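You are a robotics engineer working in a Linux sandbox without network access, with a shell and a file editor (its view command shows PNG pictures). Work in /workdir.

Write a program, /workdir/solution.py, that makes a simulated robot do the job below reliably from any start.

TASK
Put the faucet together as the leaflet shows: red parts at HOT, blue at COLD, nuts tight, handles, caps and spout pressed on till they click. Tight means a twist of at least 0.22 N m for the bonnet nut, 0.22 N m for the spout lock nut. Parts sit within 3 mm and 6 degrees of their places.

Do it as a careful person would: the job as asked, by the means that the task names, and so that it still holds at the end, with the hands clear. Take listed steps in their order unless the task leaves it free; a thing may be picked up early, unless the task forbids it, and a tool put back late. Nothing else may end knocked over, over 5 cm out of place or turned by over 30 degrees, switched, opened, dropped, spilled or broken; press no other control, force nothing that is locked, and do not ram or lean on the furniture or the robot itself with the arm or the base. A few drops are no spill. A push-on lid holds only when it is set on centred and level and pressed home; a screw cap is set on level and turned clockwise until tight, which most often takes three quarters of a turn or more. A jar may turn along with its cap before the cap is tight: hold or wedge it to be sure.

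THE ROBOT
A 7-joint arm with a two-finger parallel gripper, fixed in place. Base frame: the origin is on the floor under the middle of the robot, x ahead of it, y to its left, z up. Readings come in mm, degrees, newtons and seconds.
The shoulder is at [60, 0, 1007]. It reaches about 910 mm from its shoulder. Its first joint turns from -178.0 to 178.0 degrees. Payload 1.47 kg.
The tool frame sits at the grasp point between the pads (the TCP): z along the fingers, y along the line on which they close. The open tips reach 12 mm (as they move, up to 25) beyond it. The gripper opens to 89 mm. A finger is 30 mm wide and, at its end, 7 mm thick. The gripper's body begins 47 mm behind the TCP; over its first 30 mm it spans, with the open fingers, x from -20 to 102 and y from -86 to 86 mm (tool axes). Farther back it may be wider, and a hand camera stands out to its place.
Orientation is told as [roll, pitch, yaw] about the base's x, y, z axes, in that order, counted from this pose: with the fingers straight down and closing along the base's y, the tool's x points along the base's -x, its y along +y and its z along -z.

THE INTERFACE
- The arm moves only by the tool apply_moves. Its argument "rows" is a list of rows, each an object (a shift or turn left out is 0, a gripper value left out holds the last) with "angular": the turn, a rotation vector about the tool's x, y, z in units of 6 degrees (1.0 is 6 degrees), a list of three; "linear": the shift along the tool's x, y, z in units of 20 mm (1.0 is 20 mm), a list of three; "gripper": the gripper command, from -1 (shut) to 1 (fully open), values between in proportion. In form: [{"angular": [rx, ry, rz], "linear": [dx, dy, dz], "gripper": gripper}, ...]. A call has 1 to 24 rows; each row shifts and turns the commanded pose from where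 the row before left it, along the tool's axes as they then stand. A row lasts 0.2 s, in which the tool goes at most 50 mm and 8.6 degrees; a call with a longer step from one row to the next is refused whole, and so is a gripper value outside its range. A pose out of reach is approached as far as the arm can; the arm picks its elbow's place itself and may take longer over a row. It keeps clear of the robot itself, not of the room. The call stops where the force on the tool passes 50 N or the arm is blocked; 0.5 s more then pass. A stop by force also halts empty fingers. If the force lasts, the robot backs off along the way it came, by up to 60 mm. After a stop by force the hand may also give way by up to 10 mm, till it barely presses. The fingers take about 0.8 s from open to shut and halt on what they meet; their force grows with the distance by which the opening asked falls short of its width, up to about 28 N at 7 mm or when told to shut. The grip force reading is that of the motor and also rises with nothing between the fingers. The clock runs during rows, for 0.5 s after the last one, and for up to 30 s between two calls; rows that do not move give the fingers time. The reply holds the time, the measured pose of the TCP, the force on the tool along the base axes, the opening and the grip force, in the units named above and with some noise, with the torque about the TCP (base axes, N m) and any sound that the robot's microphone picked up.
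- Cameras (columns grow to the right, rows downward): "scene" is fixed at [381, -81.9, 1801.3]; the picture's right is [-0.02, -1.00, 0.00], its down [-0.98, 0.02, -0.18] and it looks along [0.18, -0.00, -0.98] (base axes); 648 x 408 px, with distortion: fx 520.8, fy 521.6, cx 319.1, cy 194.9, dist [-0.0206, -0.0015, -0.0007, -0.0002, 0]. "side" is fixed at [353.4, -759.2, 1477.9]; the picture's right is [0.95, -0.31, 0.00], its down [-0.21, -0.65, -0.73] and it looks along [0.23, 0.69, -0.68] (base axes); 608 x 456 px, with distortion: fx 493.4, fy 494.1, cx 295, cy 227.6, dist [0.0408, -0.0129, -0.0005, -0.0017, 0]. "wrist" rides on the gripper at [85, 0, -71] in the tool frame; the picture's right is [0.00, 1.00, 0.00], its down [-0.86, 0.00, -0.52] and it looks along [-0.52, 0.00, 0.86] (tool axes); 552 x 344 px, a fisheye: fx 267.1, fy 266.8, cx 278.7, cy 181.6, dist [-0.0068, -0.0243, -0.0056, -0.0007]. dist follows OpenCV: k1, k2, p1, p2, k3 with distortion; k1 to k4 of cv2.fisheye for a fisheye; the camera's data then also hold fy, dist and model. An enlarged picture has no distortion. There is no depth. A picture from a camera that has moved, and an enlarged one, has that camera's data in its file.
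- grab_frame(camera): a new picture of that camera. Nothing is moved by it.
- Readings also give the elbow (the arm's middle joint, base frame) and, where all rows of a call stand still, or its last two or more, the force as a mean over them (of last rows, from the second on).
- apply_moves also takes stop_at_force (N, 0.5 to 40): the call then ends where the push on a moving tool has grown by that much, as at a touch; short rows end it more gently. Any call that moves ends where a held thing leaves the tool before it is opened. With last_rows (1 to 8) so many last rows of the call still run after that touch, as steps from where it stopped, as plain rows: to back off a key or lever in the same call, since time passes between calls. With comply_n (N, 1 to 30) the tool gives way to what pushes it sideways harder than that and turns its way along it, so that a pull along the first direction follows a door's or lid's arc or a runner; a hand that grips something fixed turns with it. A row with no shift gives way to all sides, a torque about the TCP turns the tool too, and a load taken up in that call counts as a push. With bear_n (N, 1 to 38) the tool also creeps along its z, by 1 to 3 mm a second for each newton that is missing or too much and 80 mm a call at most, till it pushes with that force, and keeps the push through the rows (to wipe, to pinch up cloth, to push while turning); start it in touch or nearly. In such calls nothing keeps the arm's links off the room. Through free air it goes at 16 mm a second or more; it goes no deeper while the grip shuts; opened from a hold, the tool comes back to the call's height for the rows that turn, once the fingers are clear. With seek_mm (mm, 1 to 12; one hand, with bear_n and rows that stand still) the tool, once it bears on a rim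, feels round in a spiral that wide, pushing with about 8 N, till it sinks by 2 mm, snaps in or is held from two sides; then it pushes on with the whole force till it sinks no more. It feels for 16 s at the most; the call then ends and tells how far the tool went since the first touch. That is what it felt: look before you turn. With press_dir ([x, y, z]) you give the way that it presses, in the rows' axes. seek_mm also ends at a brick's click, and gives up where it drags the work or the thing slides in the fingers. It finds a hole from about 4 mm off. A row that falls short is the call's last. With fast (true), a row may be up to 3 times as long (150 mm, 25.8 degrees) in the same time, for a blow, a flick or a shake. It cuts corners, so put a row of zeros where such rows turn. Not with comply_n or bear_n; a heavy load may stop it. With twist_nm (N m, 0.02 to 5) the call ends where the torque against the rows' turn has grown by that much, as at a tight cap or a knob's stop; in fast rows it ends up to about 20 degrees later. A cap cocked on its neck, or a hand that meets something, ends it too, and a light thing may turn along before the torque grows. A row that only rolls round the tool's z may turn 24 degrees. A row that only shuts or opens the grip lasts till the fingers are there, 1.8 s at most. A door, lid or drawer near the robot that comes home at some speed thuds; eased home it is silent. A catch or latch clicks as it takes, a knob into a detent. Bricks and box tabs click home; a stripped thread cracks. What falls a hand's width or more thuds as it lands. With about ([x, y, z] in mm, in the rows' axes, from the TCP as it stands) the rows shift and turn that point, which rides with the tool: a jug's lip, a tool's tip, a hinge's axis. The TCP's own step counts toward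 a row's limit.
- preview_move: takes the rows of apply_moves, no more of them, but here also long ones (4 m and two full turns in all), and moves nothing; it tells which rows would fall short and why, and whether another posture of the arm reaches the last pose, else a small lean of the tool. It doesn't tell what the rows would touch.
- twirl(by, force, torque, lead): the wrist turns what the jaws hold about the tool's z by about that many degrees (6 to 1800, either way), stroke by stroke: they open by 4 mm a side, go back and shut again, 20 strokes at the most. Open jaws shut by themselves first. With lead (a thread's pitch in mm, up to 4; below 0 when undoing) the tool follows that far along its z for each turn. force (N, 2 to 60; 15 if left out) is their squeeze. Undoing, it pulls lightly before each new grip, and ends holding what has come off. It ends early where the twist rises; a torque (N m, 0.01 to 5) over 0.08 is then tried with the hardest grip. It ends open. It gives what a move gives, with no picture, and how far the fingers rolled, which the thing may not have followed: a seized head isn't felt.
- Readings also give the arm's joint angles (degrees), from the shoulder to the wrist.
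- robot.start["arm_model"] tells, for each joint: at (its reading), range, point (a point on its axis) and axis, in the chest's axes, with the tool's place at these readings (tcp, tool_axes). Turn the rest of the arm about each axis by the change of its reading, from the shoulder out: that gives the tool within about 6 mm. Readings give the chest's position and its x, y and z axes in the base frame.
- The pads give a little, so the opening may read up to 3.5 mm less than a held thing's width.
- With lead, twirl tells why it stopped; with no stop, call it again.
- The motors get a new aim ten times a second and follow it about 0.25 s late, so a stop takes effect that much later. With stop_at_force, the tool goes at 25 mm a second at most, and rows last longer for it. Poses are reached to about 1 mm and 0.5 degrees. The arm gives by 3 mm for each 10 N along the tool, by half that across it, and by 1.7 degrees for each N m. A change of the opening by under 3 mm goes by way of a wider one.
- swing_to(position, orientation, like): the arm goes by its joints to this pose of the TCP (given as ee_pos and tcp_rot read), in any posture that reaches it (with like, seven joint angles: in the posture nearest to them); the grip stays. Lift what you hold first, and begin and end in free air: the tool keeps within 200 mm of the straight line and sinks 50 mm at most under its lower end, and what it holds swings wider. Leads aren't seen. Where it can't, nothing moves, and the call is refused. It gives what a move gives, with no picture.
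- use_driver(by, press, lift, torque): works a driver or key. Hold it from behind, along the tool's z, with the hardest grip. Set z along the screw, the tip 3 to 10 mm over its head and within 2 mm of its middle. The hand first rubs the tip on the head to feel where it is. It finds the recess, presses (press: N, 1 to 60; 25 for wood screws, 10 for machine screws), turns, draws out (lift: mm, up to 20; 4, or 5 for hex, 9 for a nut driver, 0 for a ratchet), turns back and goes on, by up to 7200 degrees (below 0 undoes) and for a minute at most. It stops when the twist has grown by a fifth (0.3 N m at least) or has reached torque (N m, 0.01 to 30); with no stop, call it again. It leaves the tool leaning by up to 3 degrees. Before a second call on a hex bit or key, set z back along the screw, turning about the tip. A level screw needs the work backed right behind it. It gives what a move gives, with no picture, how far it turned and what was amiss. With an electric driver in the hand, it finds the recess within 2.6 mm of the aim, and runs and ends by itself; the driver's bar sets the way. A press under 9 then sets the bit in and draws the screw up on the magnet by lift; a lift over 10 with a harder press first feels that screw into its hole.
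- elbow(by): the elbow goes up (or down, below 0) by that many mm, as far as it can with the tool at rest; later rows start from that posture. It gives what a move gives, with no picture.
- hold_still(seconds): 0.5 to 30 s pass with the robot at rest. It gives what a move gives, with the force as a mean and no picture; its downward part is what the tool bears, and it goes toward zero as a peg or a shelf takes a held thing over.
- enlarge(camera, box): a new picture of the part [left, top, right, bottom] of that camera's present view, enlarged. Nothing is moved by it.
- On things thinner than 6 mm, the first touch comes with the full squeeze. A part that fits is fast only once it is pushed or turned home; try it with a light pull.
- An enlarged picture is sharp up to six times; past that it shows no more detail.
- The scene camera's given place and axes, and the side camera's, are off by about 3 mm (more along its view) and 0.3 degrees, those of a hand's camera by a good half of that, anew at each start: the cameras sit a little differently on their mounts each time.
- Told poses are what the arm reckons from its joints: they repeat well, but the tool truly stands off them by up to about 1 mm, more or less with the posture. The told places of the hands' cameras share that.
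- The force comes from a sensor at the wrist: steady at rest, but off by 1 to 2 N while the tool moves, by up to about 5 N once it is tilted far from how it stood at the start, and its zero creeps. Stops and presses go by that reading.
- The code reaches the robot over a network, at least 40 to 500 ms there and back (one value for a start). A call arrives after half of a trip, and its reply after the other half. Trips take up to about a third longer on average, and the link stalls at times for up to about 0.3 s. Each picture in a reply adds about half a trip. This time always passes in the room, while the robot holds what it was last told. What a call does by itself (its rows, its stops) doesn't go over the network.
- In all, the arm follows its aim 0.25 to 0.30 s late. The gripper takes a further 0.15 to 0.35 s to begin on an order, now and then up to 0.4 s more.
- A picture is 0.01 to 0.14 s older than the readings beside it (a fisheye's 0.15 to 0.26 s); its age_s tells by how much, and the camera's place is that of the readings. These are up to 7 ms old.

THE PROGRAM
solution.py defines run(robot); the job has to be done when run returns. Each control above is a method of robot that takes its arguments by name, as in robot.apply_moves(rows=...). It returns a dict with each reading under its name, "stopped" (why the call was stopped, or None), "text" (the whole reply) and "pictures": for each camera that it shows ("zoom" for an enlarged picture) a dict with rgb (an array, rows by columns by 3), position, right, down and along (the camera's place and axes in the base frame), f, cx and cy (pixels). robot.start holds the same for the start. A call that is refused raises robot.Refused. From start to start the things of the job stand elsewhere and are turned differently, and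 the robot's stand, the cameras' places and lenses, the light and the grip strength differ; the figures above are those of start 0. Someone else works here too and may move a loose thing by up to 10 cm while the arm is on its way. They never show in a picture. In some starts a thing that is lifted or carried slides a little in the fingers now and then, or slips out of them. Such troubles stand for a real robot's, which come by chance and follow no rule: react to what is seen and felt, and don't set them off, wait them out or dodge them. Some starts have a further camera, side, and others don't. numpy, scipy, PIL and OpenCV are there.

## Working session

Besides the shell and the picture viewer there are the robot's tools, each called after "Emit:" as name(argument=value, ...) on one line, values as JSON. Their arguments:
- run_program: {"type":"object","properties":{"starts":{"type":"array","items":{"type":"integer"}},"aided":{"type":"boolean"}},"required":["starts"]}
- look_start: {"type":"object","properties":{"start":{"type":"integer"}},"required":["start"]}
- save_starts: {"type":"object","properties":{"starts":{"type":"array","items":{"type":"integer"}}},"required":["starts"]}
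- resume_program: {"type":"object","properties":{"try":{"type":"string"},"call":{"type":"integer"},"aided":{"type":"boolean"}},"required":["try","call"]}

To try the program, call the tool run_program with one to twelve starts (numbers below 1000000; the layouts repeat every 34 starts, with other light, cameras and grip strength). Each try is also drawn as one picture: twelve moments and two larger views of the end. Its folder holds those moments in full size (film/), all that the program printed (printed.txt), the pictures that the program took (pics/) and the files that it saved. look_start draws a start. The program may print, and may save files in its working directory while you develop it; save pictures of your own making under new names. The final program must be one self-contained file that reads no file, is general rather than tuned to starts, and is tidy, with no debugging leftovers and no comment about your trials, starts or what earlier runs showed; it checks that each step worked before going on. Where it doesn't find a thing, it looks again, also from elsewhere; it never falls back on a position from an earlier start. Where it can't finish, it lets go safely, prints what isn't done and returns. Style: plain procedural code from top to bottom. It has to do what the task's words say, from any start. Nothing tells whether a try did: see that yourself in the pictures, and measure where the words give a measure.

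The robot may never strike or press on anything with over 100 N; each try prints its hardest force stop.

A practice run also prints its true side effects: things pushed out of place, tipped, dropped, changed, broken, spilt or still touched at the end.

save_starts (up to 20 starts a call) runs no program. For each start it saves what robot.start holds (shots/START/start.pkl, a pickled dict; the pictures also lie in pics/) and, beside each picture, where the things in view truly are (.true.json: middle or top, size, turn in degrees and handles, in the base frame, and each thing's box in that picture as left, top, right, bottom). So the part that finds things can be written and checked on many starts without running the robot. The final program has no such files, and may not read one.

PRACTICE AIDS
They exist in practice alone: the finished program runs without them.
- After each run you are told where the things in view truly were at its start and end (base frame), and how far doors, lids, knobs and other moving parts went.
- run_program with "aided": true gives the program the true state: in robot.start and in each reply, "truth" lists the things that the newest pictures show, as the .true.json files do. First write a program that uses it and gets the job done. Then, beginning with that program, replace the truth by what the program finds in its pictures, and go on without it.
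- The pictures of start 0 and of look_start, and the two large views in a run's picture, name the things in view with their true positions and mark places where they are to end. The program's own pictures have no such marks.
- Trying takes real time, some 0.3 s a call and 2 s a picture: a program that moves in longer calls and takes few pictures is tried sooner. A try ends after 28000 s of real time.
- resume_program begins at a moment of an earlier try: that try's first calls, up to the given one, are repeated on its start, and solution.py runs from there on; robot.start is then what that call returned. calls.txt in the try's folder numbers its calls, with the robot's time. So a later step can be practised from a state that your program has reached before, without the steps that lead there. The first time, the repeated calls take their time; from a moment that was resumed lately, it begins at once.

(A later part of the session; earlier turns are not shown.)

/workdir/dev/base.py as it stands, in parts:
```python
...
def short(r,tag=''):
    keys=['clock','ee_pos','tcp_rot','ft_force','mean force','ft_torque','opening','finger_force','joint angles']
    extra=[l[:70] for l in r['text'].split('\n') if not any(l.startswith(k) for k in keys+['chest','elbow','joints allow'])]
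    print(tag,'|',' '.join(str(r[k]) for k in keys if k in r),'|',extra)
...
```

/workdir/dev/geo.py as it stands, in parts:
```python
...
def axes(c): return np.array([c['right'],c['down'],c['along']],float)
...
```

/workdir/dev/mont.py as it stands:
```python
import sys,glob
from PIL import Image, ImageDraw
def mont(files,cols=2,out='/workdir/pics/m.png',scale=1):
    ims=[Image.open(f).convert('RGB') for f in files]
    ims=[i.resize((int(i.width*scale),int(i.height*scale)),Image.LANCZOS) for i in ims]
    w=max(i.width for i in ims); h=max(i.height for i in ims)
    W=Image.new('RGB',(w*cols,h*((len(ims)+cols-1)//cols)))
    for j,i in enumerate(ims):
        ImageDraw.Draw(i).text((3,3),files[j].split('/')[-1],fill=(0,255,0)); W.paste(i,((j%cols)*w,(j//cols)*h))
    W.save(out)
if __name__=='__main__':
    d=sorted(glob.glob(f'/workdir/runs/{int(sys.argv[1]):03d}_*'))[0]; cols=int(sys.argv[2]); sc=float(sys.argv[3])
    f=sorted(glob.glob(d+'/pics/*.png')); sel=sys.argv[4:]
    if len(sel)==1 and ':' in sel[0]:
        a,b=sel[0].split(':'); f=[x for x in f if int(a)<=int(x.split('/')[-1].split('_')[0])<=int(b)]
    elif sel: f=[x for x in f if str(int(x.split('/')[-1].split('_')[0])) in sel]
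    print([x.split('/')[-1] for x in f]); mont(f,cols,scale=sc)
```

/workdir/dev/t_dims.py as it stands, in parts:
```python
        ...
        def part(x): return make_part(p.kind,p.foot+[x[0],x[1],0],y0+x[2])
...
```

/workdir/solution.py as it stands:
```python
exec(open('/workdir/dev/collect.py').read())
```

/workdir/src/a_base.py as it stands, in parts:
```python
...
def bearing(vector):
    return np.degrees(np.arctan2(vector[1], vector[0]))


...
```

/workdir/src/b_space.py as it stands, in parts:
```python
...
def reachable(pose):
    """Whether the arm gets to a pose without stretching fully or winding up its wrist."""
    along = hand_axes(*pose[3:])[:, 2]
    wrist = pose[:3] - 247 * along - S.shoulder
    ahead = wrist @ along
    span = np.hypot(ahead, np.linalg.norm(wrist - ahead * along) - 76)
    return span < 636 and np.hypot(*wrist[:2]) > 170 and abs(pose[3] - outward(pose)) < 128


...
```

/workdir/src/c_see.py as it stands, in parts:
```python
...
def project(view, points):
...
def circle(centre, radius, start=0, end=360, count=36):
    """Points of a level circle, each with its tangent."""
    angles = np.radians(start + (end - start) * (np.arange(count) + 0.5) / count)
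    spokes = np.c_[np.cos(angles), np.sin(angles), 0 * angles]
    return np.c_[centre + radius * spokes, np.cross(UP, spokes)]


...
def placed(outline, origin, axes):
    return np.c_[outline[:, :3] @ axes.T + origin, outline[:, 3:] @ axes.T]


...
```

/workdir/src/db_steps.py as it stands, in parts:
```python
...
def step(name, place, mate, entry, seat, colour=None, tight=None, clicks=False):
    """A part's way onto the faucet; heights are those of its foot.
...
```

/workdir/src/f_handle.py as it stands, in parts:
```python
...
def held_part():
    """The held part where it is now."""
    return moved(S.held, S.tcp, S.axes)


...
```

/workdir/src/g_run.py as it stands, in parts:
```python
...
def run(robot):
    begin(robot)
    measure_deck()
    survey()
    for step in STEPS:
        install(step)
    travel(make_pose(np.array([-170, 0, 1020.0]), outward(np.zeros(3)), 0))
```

```bash
cd /workdir && sed -i 's/abs(pose\[3\] - outward(pose)) < 128/abs(pose[3] - outward(pose)) < 160/' src/b_space.py && python3 dev/t_plan.py 5 6 13 18 && cat > dev/build.py <<'E'
import glob,sys
s=''.join(open(f).read().rstrip('\n')+'\n\n\n' for f in sorted(glob.glob('/workdir/src/*.py'))).rstrip('\n')+'\n'
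for h in sys.argv[1:]: s+='\n\n'+open(f'/workdir/dev/{h}.py').read()
open('/workdir/solution.py','w').write(s); compile(s,'s','exec'); print(len(s.split('\n')),'lines')
E
cat > dev/hooks.py <<'E'
import time as _time, pickle as _pickle, traceback as _tb
np.set_printoptions(suppress=True, linewidth=220, precision=1)
_L = SimpleNamespace(f=None, t0=_time.time(), n=0, fits=[], depth=0, calls=0)
def _log(*a):
    if _L.f is None: _L.f = open('log.txt', 'w')
    print(f"{S.reply['clock']:6.0f}" if hasattr(S,'reply') else '', ' '*_L.depth, *a, file=_L.f, flush=True)
def _wrap(name, before=None, after=None):
    if name not in globals(): return
    f = globals()[name]
    def g(*a, **k):
        memo = before(*a, **k) if before else None
        try: r = f(*a, **k)
        except Exception as e:
            if not getattr(e, 'logged', 0): _log('!!', name, type(e).__name__, e, '| pose', S.pose, 'open', S.opening); e.logged = 1
            raise
        if after: after(r, memo, *a, **k)
        return r
    globals()[name] = g
def _extra(r):
    keys = ['clock','ee_pos','tcp_rot','ft_force','mean force','ft_torque','opening','finger_force','joint angles','chest','elbow','joints allow','stops so far']
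    return [l[:150] for l in r['text'].split('\n') if not any(l.startswith(k) for k in keys)]
def _note(r, m, reply):
    _L.calls += 1
    if reply is getattr(_L, 'last', None): return
    _L.last = reply
    e = [x for x in _extra(reply) if 'changed by as much as was asked' not in x]
    if e: _log('   ~', e, 'F', S.frame.T @ reply['ft_force'], 'open', S.opening, 'pose', S.pose)
_wrap('note', after=_note)
def _refine(r, m, part, view, outline, *a, **k):
    import inspect
    who = inspect.stack()[2].function
    if who in ('spot',): return
    seen, share = r
    ax = k.get('axes', a[2] if len(a) > 2 else np.eye(3))
    rot = Rotation.from_matrix(seen.axes @ part.axes.T).as_rotvec(degrees=True) @ ax
    _L.n += 1
    _log('   fit', _L.n, who, part.kind, 'at', seen.foot, 'd', (seen.foot - part.foot) @ ax, 'rot', rot, 'share %.2f' % share, 'n', len(outline))
    im = np.clip(view.rgb, 0, 255).astype(np.uint8).copy()
    own = placed(placed(outline, -part.foot @ part.axes, part.axes.T), seen.foot, seen.axes)
    for u in project(view, own[:, :3]):
        if np.abs(u).max() < 4000: cv2.circle(im, (int(round(u[0]*8)), int(round(u[1]*8))), 10, (0, 255, 0), -1, cv2.LINE_AA, 3)
    cv2.imwrite(f'fit{_L.n:03d}.jpg', im[..., ::-1])
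    _L.fits.append(dict(n=_L.n, who=who, part=part, seen=seen, share=share, view=SimpleNamespace(**{**vars(view), 'rgb': cv2.imencode('.png', np.clip(view.rgb + .5, 0, 255).astype(np.uint8))[1]}), tcp=S.tcp, axes=S.axes, opening=S.opening))
_wrap('refine', after=_refine)
_wrap('install', before=lambda step, *a: _log('== STEP', step.title, 'real', round(_time.time() - _L.t0), 'calls', _L.calls))
_wrap('survey', after=lambda r, m, *a, **k: _log('survey', [(p.kind, p.foot.round().astype(int).tolist(), round(float(getattr(p, 'score', 0)), 2)) for p in S.loose]))
_wrap('pick', before=lambda p, g: _log(' pick', p.kind, p.foot, 'pose', g.pose, 'side', g.side, 'slack', round(g.opening - g.width)),
      after=lambda r, m, p, g: _log(' picked open', S.opening, 'grip', S.reply['finger_force'], 'held', S.held.foot, 'j', S.reply['joint angles']))
_wrap('settle', after=lambda r, m, pose: _log('  settle miss', S.pose - pose, 'pose', pose))
_wrap('lower', after=lambda r, m, h, f, *a: _log('  lower', f, 'gap %.1f' % r, 'F', S.frame.T @ S.reply['ft_force'], 'xy', held_part().foot[:2], 'click' if S.clicked else ''))
_wrap('measure_deck', after=lambda r, m: _log('deck', S.origin, round(bearing(S.frame[:, 0]), 1), 'shoulder', S.shoulder, 'mount', S.mount.round(2).tolist()))
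_run = run
def run(robot):
    try: _run(robot)
    except Exception as e:
        _log('CRASH', _tb.format_exc()[-900:]); print('CRASH', repr(e))
    _log('END real', round(_time.time() - _L.t0), 'calls', _L.calls, 'fitted', len(S.fitted))
    _pickle.dump(dict(fits=_L.fits, origin=S.origin, frame=S.frame), open('fits.pkl', 'wb'))
E
python3 dev/build.py hooks
```

```text
5 1 cap [-63.7  75.3] [-0. 32.] s-8 +8 0.2s
6 1 cap [ -60.2 -110.6] [-172.  -12.] s0 +6 0.5s
13 1 
18 2 STAGE blue cap at COLD [ -53.8 -134. ] [-172.  -22.]
1215 lines
```

Emit:
run_program(starts=[0,13])

```text
start 0: the program ran to its end; ended at 224 s after 126 calls; force stops 0; side effects: none; picture: runs/019_start0/film.png
truly, at the start (base frame, mm): base ring middle [546.0, 157.0, 744.0], turned 176.0 degrees; base ring middle [531.0, -110.0, 744.0], turned 157.0 degrees; base ring middle [511.0, -378.0, 744.0], turned -83.0 degrees; red cartridge middle [775.0, 166.0, 771.0], turned -51.0 degrees; tall trim bell middle [711.0, 184.0, 757.0], turned 176.0 degrees; blue cartridge middle [597.0, 3.0, 771.0], turned -56.0 degrees; tall trim bell middle [596.0, -370.0, 757.0], turned -165.0 degrees; low spout collar middle [539.0, 75.0, 751.0], turned 132.0 degrees; lift rod middle [775.0, 130.0, 805.0], turned -90.0 degrees; bonnet nut middle [534.0, -4.0, 751.0], turned 22.0 degrees; cross handle middle [644.0, 62.0, 753.0], turned -177.0 degrees; red index cap middle [624.0, -45.0, 747.0], turned -93.0 degrees; bonnet nut middle [515.0, -250.0, 751.0], turned 155.0 degrees; cross handle middle [600.0, -223.0, 753.0], turned -1.0 degrees; blue index cap middle [599.0, -150.0, 747.0], turned -21.0 degrees; spout lock nut middle [615.0, -94.0, 746.0], turned 163.0 degrees
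truly, at the end (base frame, mm): base ring middle [716.0, -120.0, 802.0], turned 149.0 degrees; base ring middle [716.0, -18.0, 802.0], turned 166.0 degrees; base ring middle [715.0, -222.0, 802.0], turned -61.0 degrees; red cartridge middle [715.0, -19.0, 829.0], turned -68.0 degrees; tall trim bell middle [711.0, 184.0, 757.0], turned 176.0 degrees; blue cartridge middle [715.0, -222.0, 829.0], turned -75.0 degrees; tall trim bell middle [596.0, -370.0, 757.0], turned -165.0 degrees; low spout collar middle [539.0, 75.0, 751.0], turned 132.0 degrees; lift rod middle [775.0, 130.0, 805.0], turned -90.0 degrees; bonnet nut middle [533.0, -14.0, 751.0], turned 6.0 degrees; cross handle middle [644.0, 62.0, 753.0], turned -177.0 degrees; red index cap middle [624.0, -45.0, 747.0], turned -93.0 degrees; bonnet nut middle [515.0, -250.0, 751.0], turned 155.0 degrees; cross handle middle [600.0, -223.0, 753.0], turned -1.0 degrees; blue index cap middle [599.0, -150.0, 747.0], turned -21.0 degrees; spout lock nut middle [615.0, -94.0, 746.0], turned 163.0 degrees
CRASH Trouble('the bonnet nut could not be lifted')

start 13: the program ran to its end; ended at 800 s after 229 calls; force stops 0; side effects: faucet bell cold on the floor; picture: runs/019_start13/film.png
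truly, at the start (base frame, mm): base ring middle [294.0, 242.0, 744.0], turned -59.0 degrees; base ring middle [441.0, 181.0, 744.0], turned 21.0 degrees; base ring middle [576.0, -16.0, 744.0], turned 178.0 degrees; red cartridge middle [396.0, 280.0, 771.0], turned 57.0 degrees; tall trim bell middle [405.0, 433.0, 757.0], turned -54.0 degrees; blue cartridge middle [326.0, 372.0, 771.0], turned 111.0 degrees; tall trim bell middle [517.0, 46.0, 757.0], turned 54.0 degrees; low spout collar middle [509.0, 227.0, 751.0], turned -42.0 degrees; lift rod middle [421.0, 534.0, 805.0], turned -45.0 degrees; bonnet nut middle [372.0, 217.0, 751.0], turned 30.0 degrees; cross handle middle [264.0, 410.0, 753.0], turned -58.0 degrees; red index cap middle [426.0, 338.0, 747.0], turned -148.0 degrees; bonnet nut middle [475.0, 110.0, 751.0], turned -44.0 degrees; cross handle middle [573.0, 107.0, 753.0], turned -53.0 degrees; blue index cap middle [523.0, 141.0, 747.0], turned -111.0 degrees; spout lock nut middle [454.0, 267.0, 746.0], turned -45.0 degrees
truly, at the end (base frame, mm): base ring middle [555.0, 316.0, 802.0], turned -73.0 degrees; base ring middle [483.0, 387.0, 802.0], turned 37.0 degrees; base ring middle [627.0, 244.0, 802.0], turned -158.0 degrees; red cartridge middle [483.0, 386.0, 829.0], turned 60.0 degrees; tall trim bell middle [484.0, 387.0, 823.0], turned -62.0 degrees; blue cartridge middle [627.0, 243.0, 829.0], turned 80.0 degrees; tall trim bell middle [-36.0, -722.0, 170.0], turned -48.0 degrees; low spout collar middle [509.0, 227.0, 751.0], turned -42.0 degrees; lift rod middle [421.0, 534.0, 805.0], turned -45.0 degrees; bonnet nut middle [483.0, 387.0, 823.0], turned 18.0 degrees; cross handle middle [264.0, 410.0, 753.0], turned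 -58.0 degrees; red index cap middle [426.0, 338.0, 747.0], turned -148.0 degrees; bonnet nut middle [627.0, 243.0, 823.0], turned -54.0 degrees; cross handle middle [574.0, 108.0, 753.0], turned -54.0 degrees; blue index cap middle [523.0, 141.0, 747.0], turned -111.0 degrees; spout lock nut middle [555.0, 315.0, 812.0], turned -58.0 degrees
CRASH Trouble('the arm was stopped on its way')
```

```bash
cd /workdir && cut -c1-260 runs/019_start13/log.txt; tail -32 runs/019_start0/log.txt | cut -c1-260
```

```text
    18  deck [553.4 314.9   0. ] 44.9 shoulder [-571.8  125.1 1007.1] mount [-1.62, 0.11, -0.59, -0.08, -0.01, 0.13]
    31     fit 1 find_stands rod at [ 59.6 250.2 744. ] d [-0.4  0.2  0. ] rot [0. 0. 0.] share 0.99 n 100
    31     fit 2 find_stands spout at [  55.5 -249.7  748. ] d [0.5 0.3 0. ] rot [ 0.   0.  -0.1] share 0.97 n 90
    31  survey [('rod', [60, 250, 744], 0.0), ('spout', [55, -250, 748], 0.0), ('collar', [-95, -30, 740], 0.98), ('cap', [-146, -100, 740], 0.98), ('bell', [-23, 190, 740], 0.97), ('ring', [-175, -14, 740], 0.97), ('bell', [-216, -164, 740], 0.95), ('cap', [-
    31  == STEP ring at HOT real 26 calls 14
    31   pick ring [-174.6  -14.3  740. ] pose [-174.6  -14.3  763.1  -15.     0. ] side 0 slack 14
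    37     fit 3 look_closely ring at [-174.8  -15.1  740. ] d [-0.2  0.1  0. ] rot [0. 0. 0.] share 0.93 n 76
    48   picked open 53.2 grip 21.9 held [ 0.4  0.  23.9] j [12.1, 3.7, 13.3, 137.7, -1.2, 38.8, -3.6]
    51     fit 4 measure_hold ring at [ -1.6 101.8 880.1] d [-0.7 -0.5  0.6] rot [0.  0.5 0. ] share 0.82 n 76
    59    settle miss [-0.4 -0.5 -0.3  0.1 -0.6] pose [  0.6 101.1 848.5   2.   -0.5]
    62    lower 4 gap -0.4 F [-0.3 -0.3  0.5] xy [ -0.2 101.5] 
    66     fit 5 seated_part ring at [ -0.2 101.7 796.9] d [-0.2  0.1 -1.1] rot [0. 0. 0.] share 0.70 n 46
    66  == STEP ring on the middle post real 49 calls 30
    66   pick ring [-236.1  132.2  740. ] pose [-236.1  132.2  763.1    0.     0. ] side 0 slack 14
    68     fit 6 look_closely ring at [-236.4  131.8  740. ] d [-0.3 -0.4  0. ] rot [0. 0. 0.] share 0.93 n 76
    79   picked open 52.5 grip 21.3 held [-0.6  0.  22.3] j [23.9, -12.3, 23.0, 154.6, 8.1, 37.1, -5.2]
    83     fit 7 measure_hold ring at [ -1.4  -0.1 902.1] d [-1.  -0.2  0.9] rot [0.  0.7 0. ] share 0.74 n 76
    91    settle miss [ 0.2 -0.7 -0.1 -0.4 -0.2] pose [  1.8  -0.6 847.2 -13.2  -0.8]
    94    lower 4 gap 0.2 F [-0.6 -0.4  0.6] xy [ 0.4 -0.3] 
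    98     fit 8 seated_part ring at [  0.    0.1 796.8] d [ 0.   0.1 -1.2] rot [0. 0. 0.] share 0.70 n 46
    98  == STEP ring at COLD real 74 calls 46
    98   pick ring [-218.4 -249.2  740. ] pose [-218.4 -249.2  763.1  -45.     0. ] side 0 slack 14
   102     fit 9 look_closely ring at [-218.7 -250.   740. ] d [-0.3  0.2  0. ] rot [0. 0. 0.] share 0.91 n 76
   113   picked open 54.0 grip 21.6 held [ 0.2  0.  23.6] j [-3.0, 18.8, 1.1, 116.7, -0.2, 44.7, -1.8]
   116     fit 10 measure_hold ring at [  -0.3 -101.6  879. ] d [-0.9  0.2  0.5] rot [-0.   0.7 -0. ] share 0.76 n 76
   124    settle miss [-0.4 -0.2 -0.2  0.3 -0.1] pose [   1.1 -101.8  848.1  -19.8   -0.9]
   127    lower 4 gap -0.0 F [-0.4 -0.1  0.5] xy [   0.7 -101.9] 
   131     fit 11 seated_part ring at [   0.3 -101.4  797.2] d [ 0.3  0.2 -0.8] rot [0. 0. 0.] share 0.70 n 46
   131  == STEP red cartridge at HOT real 98 calls 62
   131   pick cartridge [-136.9   87.4  740. ] pose [-136.9   87.4  801.4    0.     0. ] side 0 slack 14
   134     fit 12 look_closely cartridge at [-137.3   87.1  740. ] d [-0.4 -0.3  0. ] rot [0. 0. 0.] share 0.94 n 128
   142   picked open 8.0 grip 21.8 held [-0.1  0.  61.2] j [18.7, 4.9, 21.2, 134.2, -2.5, 41.2, -3.2]
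   145     fit 13 measure_hold cartridge at [ -0.2 102.3 879.8] d [ 0.2 -0.7  0.2] rot [ 0.   0.3 -0. ] share 0.99 n 70
   145     fit 14 measure_mate valve at [ -1.  101.4 798. ] d [-1.  -0.2  0. ] rot [0. 0. 0.] share 0.91 n 22
   153    settle miss [ 0.   0.5 -0.   0.2  0.2] pose [ -0.9 100.6 885.4   2.7  -0.2]
   156    lower 4 gap -0.5 F [-0.2 -0.2  0.3] xy [ -0.6 101.3] 
   159     fit 15 seated_part cartridge at [ -0.7 101.2 799.2] d [ 0.3 -0.2  1.2] rot [0. 0. 0.] share 0.83 n 108
   159  == STEP blue cartridge at COLD real 120 calls 78
   159   pick cartridge [-122.1  202.5  740. ] pose [-122.1  202.5  801.4   15.     0. ] side 0 slack 14
   163     fit 16 look_closely cartridge at [-122.5  202.2  740. ] d [ 0.6 -0.3  0. ] rot [0. 0. 0.] share 0.90 n 128
   171   picked open 8.0 grip 21.6 held [-0.9  0.  61.5] j [26.1, 8.9, 28.7, 130.1, -6.1, 41.9, -1.3]
   175     fit 17 measure_hold cartridge at [  -0.9 -101.9  879.9] d [ 0.1 -0.2 -0. ] rot [ 0.   0.1 -0. ] share 0.94 n 70
   175     fit 18 measure_mate valve at [   0.2 -101.8  798. ] d [ 0.2 -0.2  0. ] rot [0. 0. 0.] share 0.83 n 23
   180    settle miss [ 0.1 -0.   2.6 -0.2 -0.1] pose [   0.7 -102.2  885.5  -15.9    0.3]
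   183    lower 4 gap 0.0 F [-0.8 -0.   0.6] xy [   0.6 -102.1] 
   187     fit 19 seated_part cartridge at [   0.6 -102.1  798.6] d [ 0.4 -0.3  0.6] rot [0. 0. 0.] share 0.87 n 108
   187  == STEP bonnet nut at HOT real 140 calls 91
   187   pick bonnet nut [-198.2   60.1  740. ] pose [-198.2   60.1  769.7  -15.     0. ] side 0 slack 14
   189     fit 20 look_closely bonnet nut at [-199.5   59.9  740. ] d [-0.3 -0.2  0. ] rot [0. 0. 0.] share 1.00 n 72
   200   picked open 36.0 grip 21.7 held [-0.   0.  29.7] j [16.5, -4.0, 18.7, 146.1, 2.0, 38.2, 3.8]
   203     fit 21 measure_hold bonnet nut at [ -0.6 102.  904.8] d [-0.3 -0.4  0.4] rot [-0.  -1.2 -0. ] share 0.85 n 72
   211    settle miss [-0.1  0.3 -0.2  0.1 -0.1] pose [ -0.2 101.2 874.1  -7.6   1. ]
   214    lower 4 gap 4.0 F [-0.6 -0.1 -0.7] xy [ -0.3 101.2] 
   216    lower 11 gap -0.4 F [-6.4  0.1  6.1] xy [ -0.7 101.2] 
   217    lower 3 gap -0.4 F [-3.9 -0.1  1.4] xy [ -0.7 101.2] 
   227    settle miss [-0.1 -0.1  0.8  0.3  0.3] pose [  0.  101.6 846.5  -2.4   0. ]
   291     ~ ['fingers rolled: 900.0', 'strokes: 7'] F [-0.7 -0.1  0. ] open 54.5 pose [  0.7 100.6 845.3  -2.1   0.9]
   353     ~ ['fingers rolled: 429.0', 'strokes: 9'] F [-0.6 -0.4  0.1] open 53.5 pose [  1.3 101.5 845.  141.1  -0.6]
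   388     ~ ['fingers rolled: 100.0', 'strokes: 4', 'stopped: the twist at the wrist rose to the torque asked for'] F [-0.6 -0.2  0.4] open 53.5 pose [   1.1  100.5  845.1 -164.9   -1.4]
   391     fit 22 seated_part bonnet nut at [  0.1 101.6 811.9] d [ 0.1 -0.  -0.1] rot [0. 0. 0.] share 0.94 n 48
   391  == STEP bonnet nut at COLD real 295 calls 117
   391   pick bonnet nut [-200.9  -88.8  740. ] pose [-200.9  -88.8  769.7  -30.     0. ] side 0 slack 14
   397     fit 23 look_closely bonnet nut at [-201.9  -88.9  740. ] d [-0.  -0.1  0. ] rot [0. 0. 0.] share 1.00 n 72
   408   picked open 36.0 grip 21.4 held [-0.5  0.  29.8] j [97.0, 46.3, -87.4, 132.1, 55.7, 60.7, -40.0]
   411     fit 24 measure_hold bonnet nut at [  -1.  -102.3  906.1] d [-0.7 -0.   0.2] rot [ 0.  -0.9  0. ] share 0.86 n 72
   419    settle miss [ 0.1  0.2 -0.4 -0.3 -0.2] pose [   0.7 -101.9  874.1  -21.2    0.9]
   421    lower 4 gap 4.0 F [-0.9 -0.1 -0.2] xy [  -0.3 -101.4] 
   424    lower 11 gap -0.4 F [-5.5  2.7  5.9] xy [  -0.4 -101.8] 
   425    lower 3 gap -0.5 F [-0.8  0.4  0.2] xy [  -0.4 -101.8] 
   434    settle miss [-0.   0.2  1.6 -0.3 -0.1] pose [   0.  -101.6  846.5  -21.6    0. ]
   489     ~ ['fingers rolled: 900.0', 'strokes: 6'] F [-0.6  0.1  0.4] open 54.5 pose [   1.2 -102.9  843.1  157.9    0.6]
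   534     ~ ['fingers rolled: 228.0', 'strokes: 5', 'stopped: the twist at the wrist rose to the torque asked for'] F [-0.8 -0.1  0.3] open 54.5 pose [   1.9 -102.5  842.4   33.7    0.2]
   537     fit 25 seated_part bonnet nut at [  -0.2 -102.   812.1] d [-0.2 -0.4  0.1] rot [0. 0. 0.] share 0.88 n 50
   537  == STEP lock nut on the middle post real 411 calls 142
   537   pick lock nut [-105.    37.9  740. ] pose [-105.    37.9  766.7   -0.     0. ] side 0 slack 14
   541     fit 26 look_closely lock nut at [-105.2   37.5  740. ] d [-0.2 -0.4  0. ] rot [0. 0. 0.] share 0.88 n 56
   552   picked open 36.0 grip 22.5 held [-0.   0.  27.4] j [19.9, 12.5, 14.6, 125.8, -4.5, 42.5, -7.0]
   554     fit 27 measure_hold lock nut at [ -0.4   0.2 902.4] d [-0.  -0.3  0.6] rot [-0.  -0.5  0. ] share 0.75 n 56
   562    settle miss [ 0.1  0.1  0.3 -0.1  0.1] pose [ -0.1  -0.3 852.   -2.    0.2]
   564    lower 4 gap -0.7 F [-0.7 -0.7  1.1] xy [-0.  -0.9] 
   576    settle miss [ 0.2 -0.5 -0.3 -0.5  0. ] pose [  0.    0.  841.7 -12.3   0. ]
   631     ~ ['fingers rolled: 900.0', 'strokes: 6'] F [-1.2  0.1 -0.2] open 53.2 pose [  1.4  -0.9 838.5 166.2  -0.3]
   695     ~ ['fingers rolled: 900.0', 'strokes: 6'] F [-1.2 -0.1 -0.4] open 52.0 pose [  0.9  -0.4 835.3 165.6  -0.3]
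   742     ~ ['fingers rolled: 363.0', 'strokes: 5', 'stopped: the twist at the wrist rose to the torque asked for'] F [-1.4 -0.  -0.7] open 52.0 pose [  1.6  -1.4 833.8 -26.5  -0.2]
   744     fit 28 seated_part lock nut at [ -0.2  -0.4 805.7] d [-0.2 -0.4 -0.3] rot [0. 0. 0.] share 1.00 n 20
   744  == STEP bell at HOT real 560 calls 167
   744   pick bell [-22.9 189.6 740. ] pose [-22.9 189.6 777.6  75.    0. ] side 0 slack 14
   749     fit 29 look_closely bell at [-23.2 188.4 740. ] d [-0.2 -0.2  0. ] rot [0. 0. 0.] share 1.00 n 72
   759   picked open 44.8 grip 21.1 held [ 0.1  0.  37.1] j [27.6, 27.4, 26.6, 107.0, -15.6, 49.4, -57.9]
   762     fit 30 measure_hold bell at [ -2.9 102.  904.1] d [-0.3 -1.7  0.8] rot [-0.   0.2  0. ] share 0.85 n 72
   770    settle miss [ 0.2 -0.6 -0.2 -0.1  0.2] pose [  1.7 101.2 874.9  65.9  -0.2]
   772    lower 4 gap 21.4 F [-2.  -0.3 -0.1] xy [  0.3 101.3] 
   778    lower 11 gap -0.4 F [-5.  -1.4  6.7] xy [  0.1 101.1] 
   780    lower 3 gap -0.4 F [-2.1 -0.2  0.3] xy [ -0. 101.] 
   784     fit 31 seated_part bell at [ -0.1 101.  805.7] d [-0.1 -0.6 -0.3] rot [0. 0. 0.] share 0.96 n 54
   784  == STEP bell at COLD real 589 calls 186
   784   pick bell [-216.1 -164.3  740. ] pose [-216.1 -164.3  777.6  -30.     0. ] side 0 slack 14
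   788     fit 32 look_closely bell at [-216.7 -164.6  740. ] d [ 0.4 -0.3  0. ] rot [0. 0. 0.] share 1.00 n 72
   798   picked open 44.5 grip 21.9 held [ 0.   0.  38.9] j [3.4, 9.3, 2.3, 129.8, -0.6, 40.9, -8.9]
   800     ~ ['heard: thud, thud, thud', 'stopped in row 10: the held thing left the tool; the commanded pose is now the measured one'] F [-1.4  2.1  0.1] open 0.0 pose [ -79.9 -122.9  908.3  -18.6    0.2]
   800  !! install Trouble the arm was stopped on its way | pose [ -79.9 -122.9  908.3  -18.6    0.2] open 0.0
   800  CRASH Traceback (most recent call last):
  File "solution.py", line 1210, in run
    try: _run(robot)
         ~~~~^^^^^^^
  File "solution.py", line 1153, in run
    install(step)
    ~~~~~~~^^^^^^
  File "solution.py", line 1168, in g
    try: r = f(*a, **k)
             ~^^^^^^^^^
  File "solution.py", line 1138, in install
    place = put_on(step)
  File "solution.py", line 1066, in put_on
    travel(holding_pose(S.held, seat + rise * UP, heading))
    ~~~~~~^^^^^^^^^^^^^^^^^^^^^^^^^^^^^^^^^^^^^^^^^^^^^^^^^
  File "solution.py", line 248, in travel
    raise Trouble("the arm was stopped on its way")
<run_path>.Trouble: the arm was stopped on its way

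   800  END real 600 calls 193 fitted 9
   194   picked open 8.0 grip 27.7 held [-10.7   0.   64.1] j [-11.9, 15.0, 12.6, 124.1, -6.6, 29.4, 5.1]
   198     fit 16 measure_hold cartridge at [  -0.2 -101.4  880.5] d [-0.4 -0.9 -0.7] rot [ 0.  0. -0.] share 0.80 n 70
   198     fit 17 measure_mate valve at [  -0.1 -101.4  798. ] d [-0.1  0.2  0. ] rot [0. 0. 0.] share 1.00 n 22
   203    settle miss [-0.1  0.   2.5 -0.4  0.2] pose [  -2.4 -101.5  888.3  -18.7   11.9]
   206    lower 4 gap 0.4 F [-0.2  0.1  0.6] xy [   0.4 -101.5] 
   211     fit 18 seated_part cartridge at [   0.4 -101.8  798.5] d [ 0.5 -0.4  0.5] rot [0. 0. 0.] share 0.78 n 108
   211  == STEP bonnet nut at HOT real 152 calls 96
   211   pick bonnet nut [-181.7  115.1  740. ] pose [-181.7  115.1  769.7    0.     0. ] side 0 slack 14
   214     fit 19 look_closely bonnet nut at [-181.6  114.9  740. ] d [ 0.1 -0.1  0. ] rot [0. 0. 0.] share 1.00 n 72
   224     ~ ['stopped in row 6: the held thing left the tool; the commanded pose is now the measured one'] F [-0.1  0.1  0.3] open 0.0 pose [-180.7  114.4  824.     0.    -0.1]
   224  !! pick Trouble the bonnet nut could not be lifted | pose [-180.7  114.4  824.     0.    -0.1] open 0.0
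   224  CRASH Traceback (most recent call last):
  File "solution.py", line 1210, in run
    try: _run(robot)
         ~~~~^^^^^^^
  File "solution.py", line 1153, in run
    install(step)
    ~~~~~~~^^^^^^
  File "solution.py", line 1168, in g
    try: r = f(*a, **k)
             ~^^^^^^^^^
  File "solution.py", line 1137, in install
    pick(part, grasp)
    ~~~~^^^^^^^^^^^^^
  File "solution.py", line 1168, in g
    try: r = f(*a, **k)
             ~^^^^^^^^^
  File "solution.py", line 1002, in pick
    raise Trouble(f"the {part.kind} could not be lifted")
<run_path>.Trouble: the bonnet nut could not be lifted

   224  END real 162 calls 102 fitted 5
```

```bash
cd /workdir && cat > dev/fits.py <<'E'
import sys,glob; sys.path.insert(0,'/workdir/dev')
from mont import mont
d=sorted(glob.glob(f'/workdir/runs/{sys.argv[1]}*'))[0]
mont([f'{d}/fit{int(n):03d}.jpg' for n in sys.argv[4:]],int(sys.argv[2]),scale=float(sys.argv[3]))
E
python3 dev/fits.py 019_start13 4 0.75 4 13 21 27 30 5 22 31
```

```text
(no output)
```

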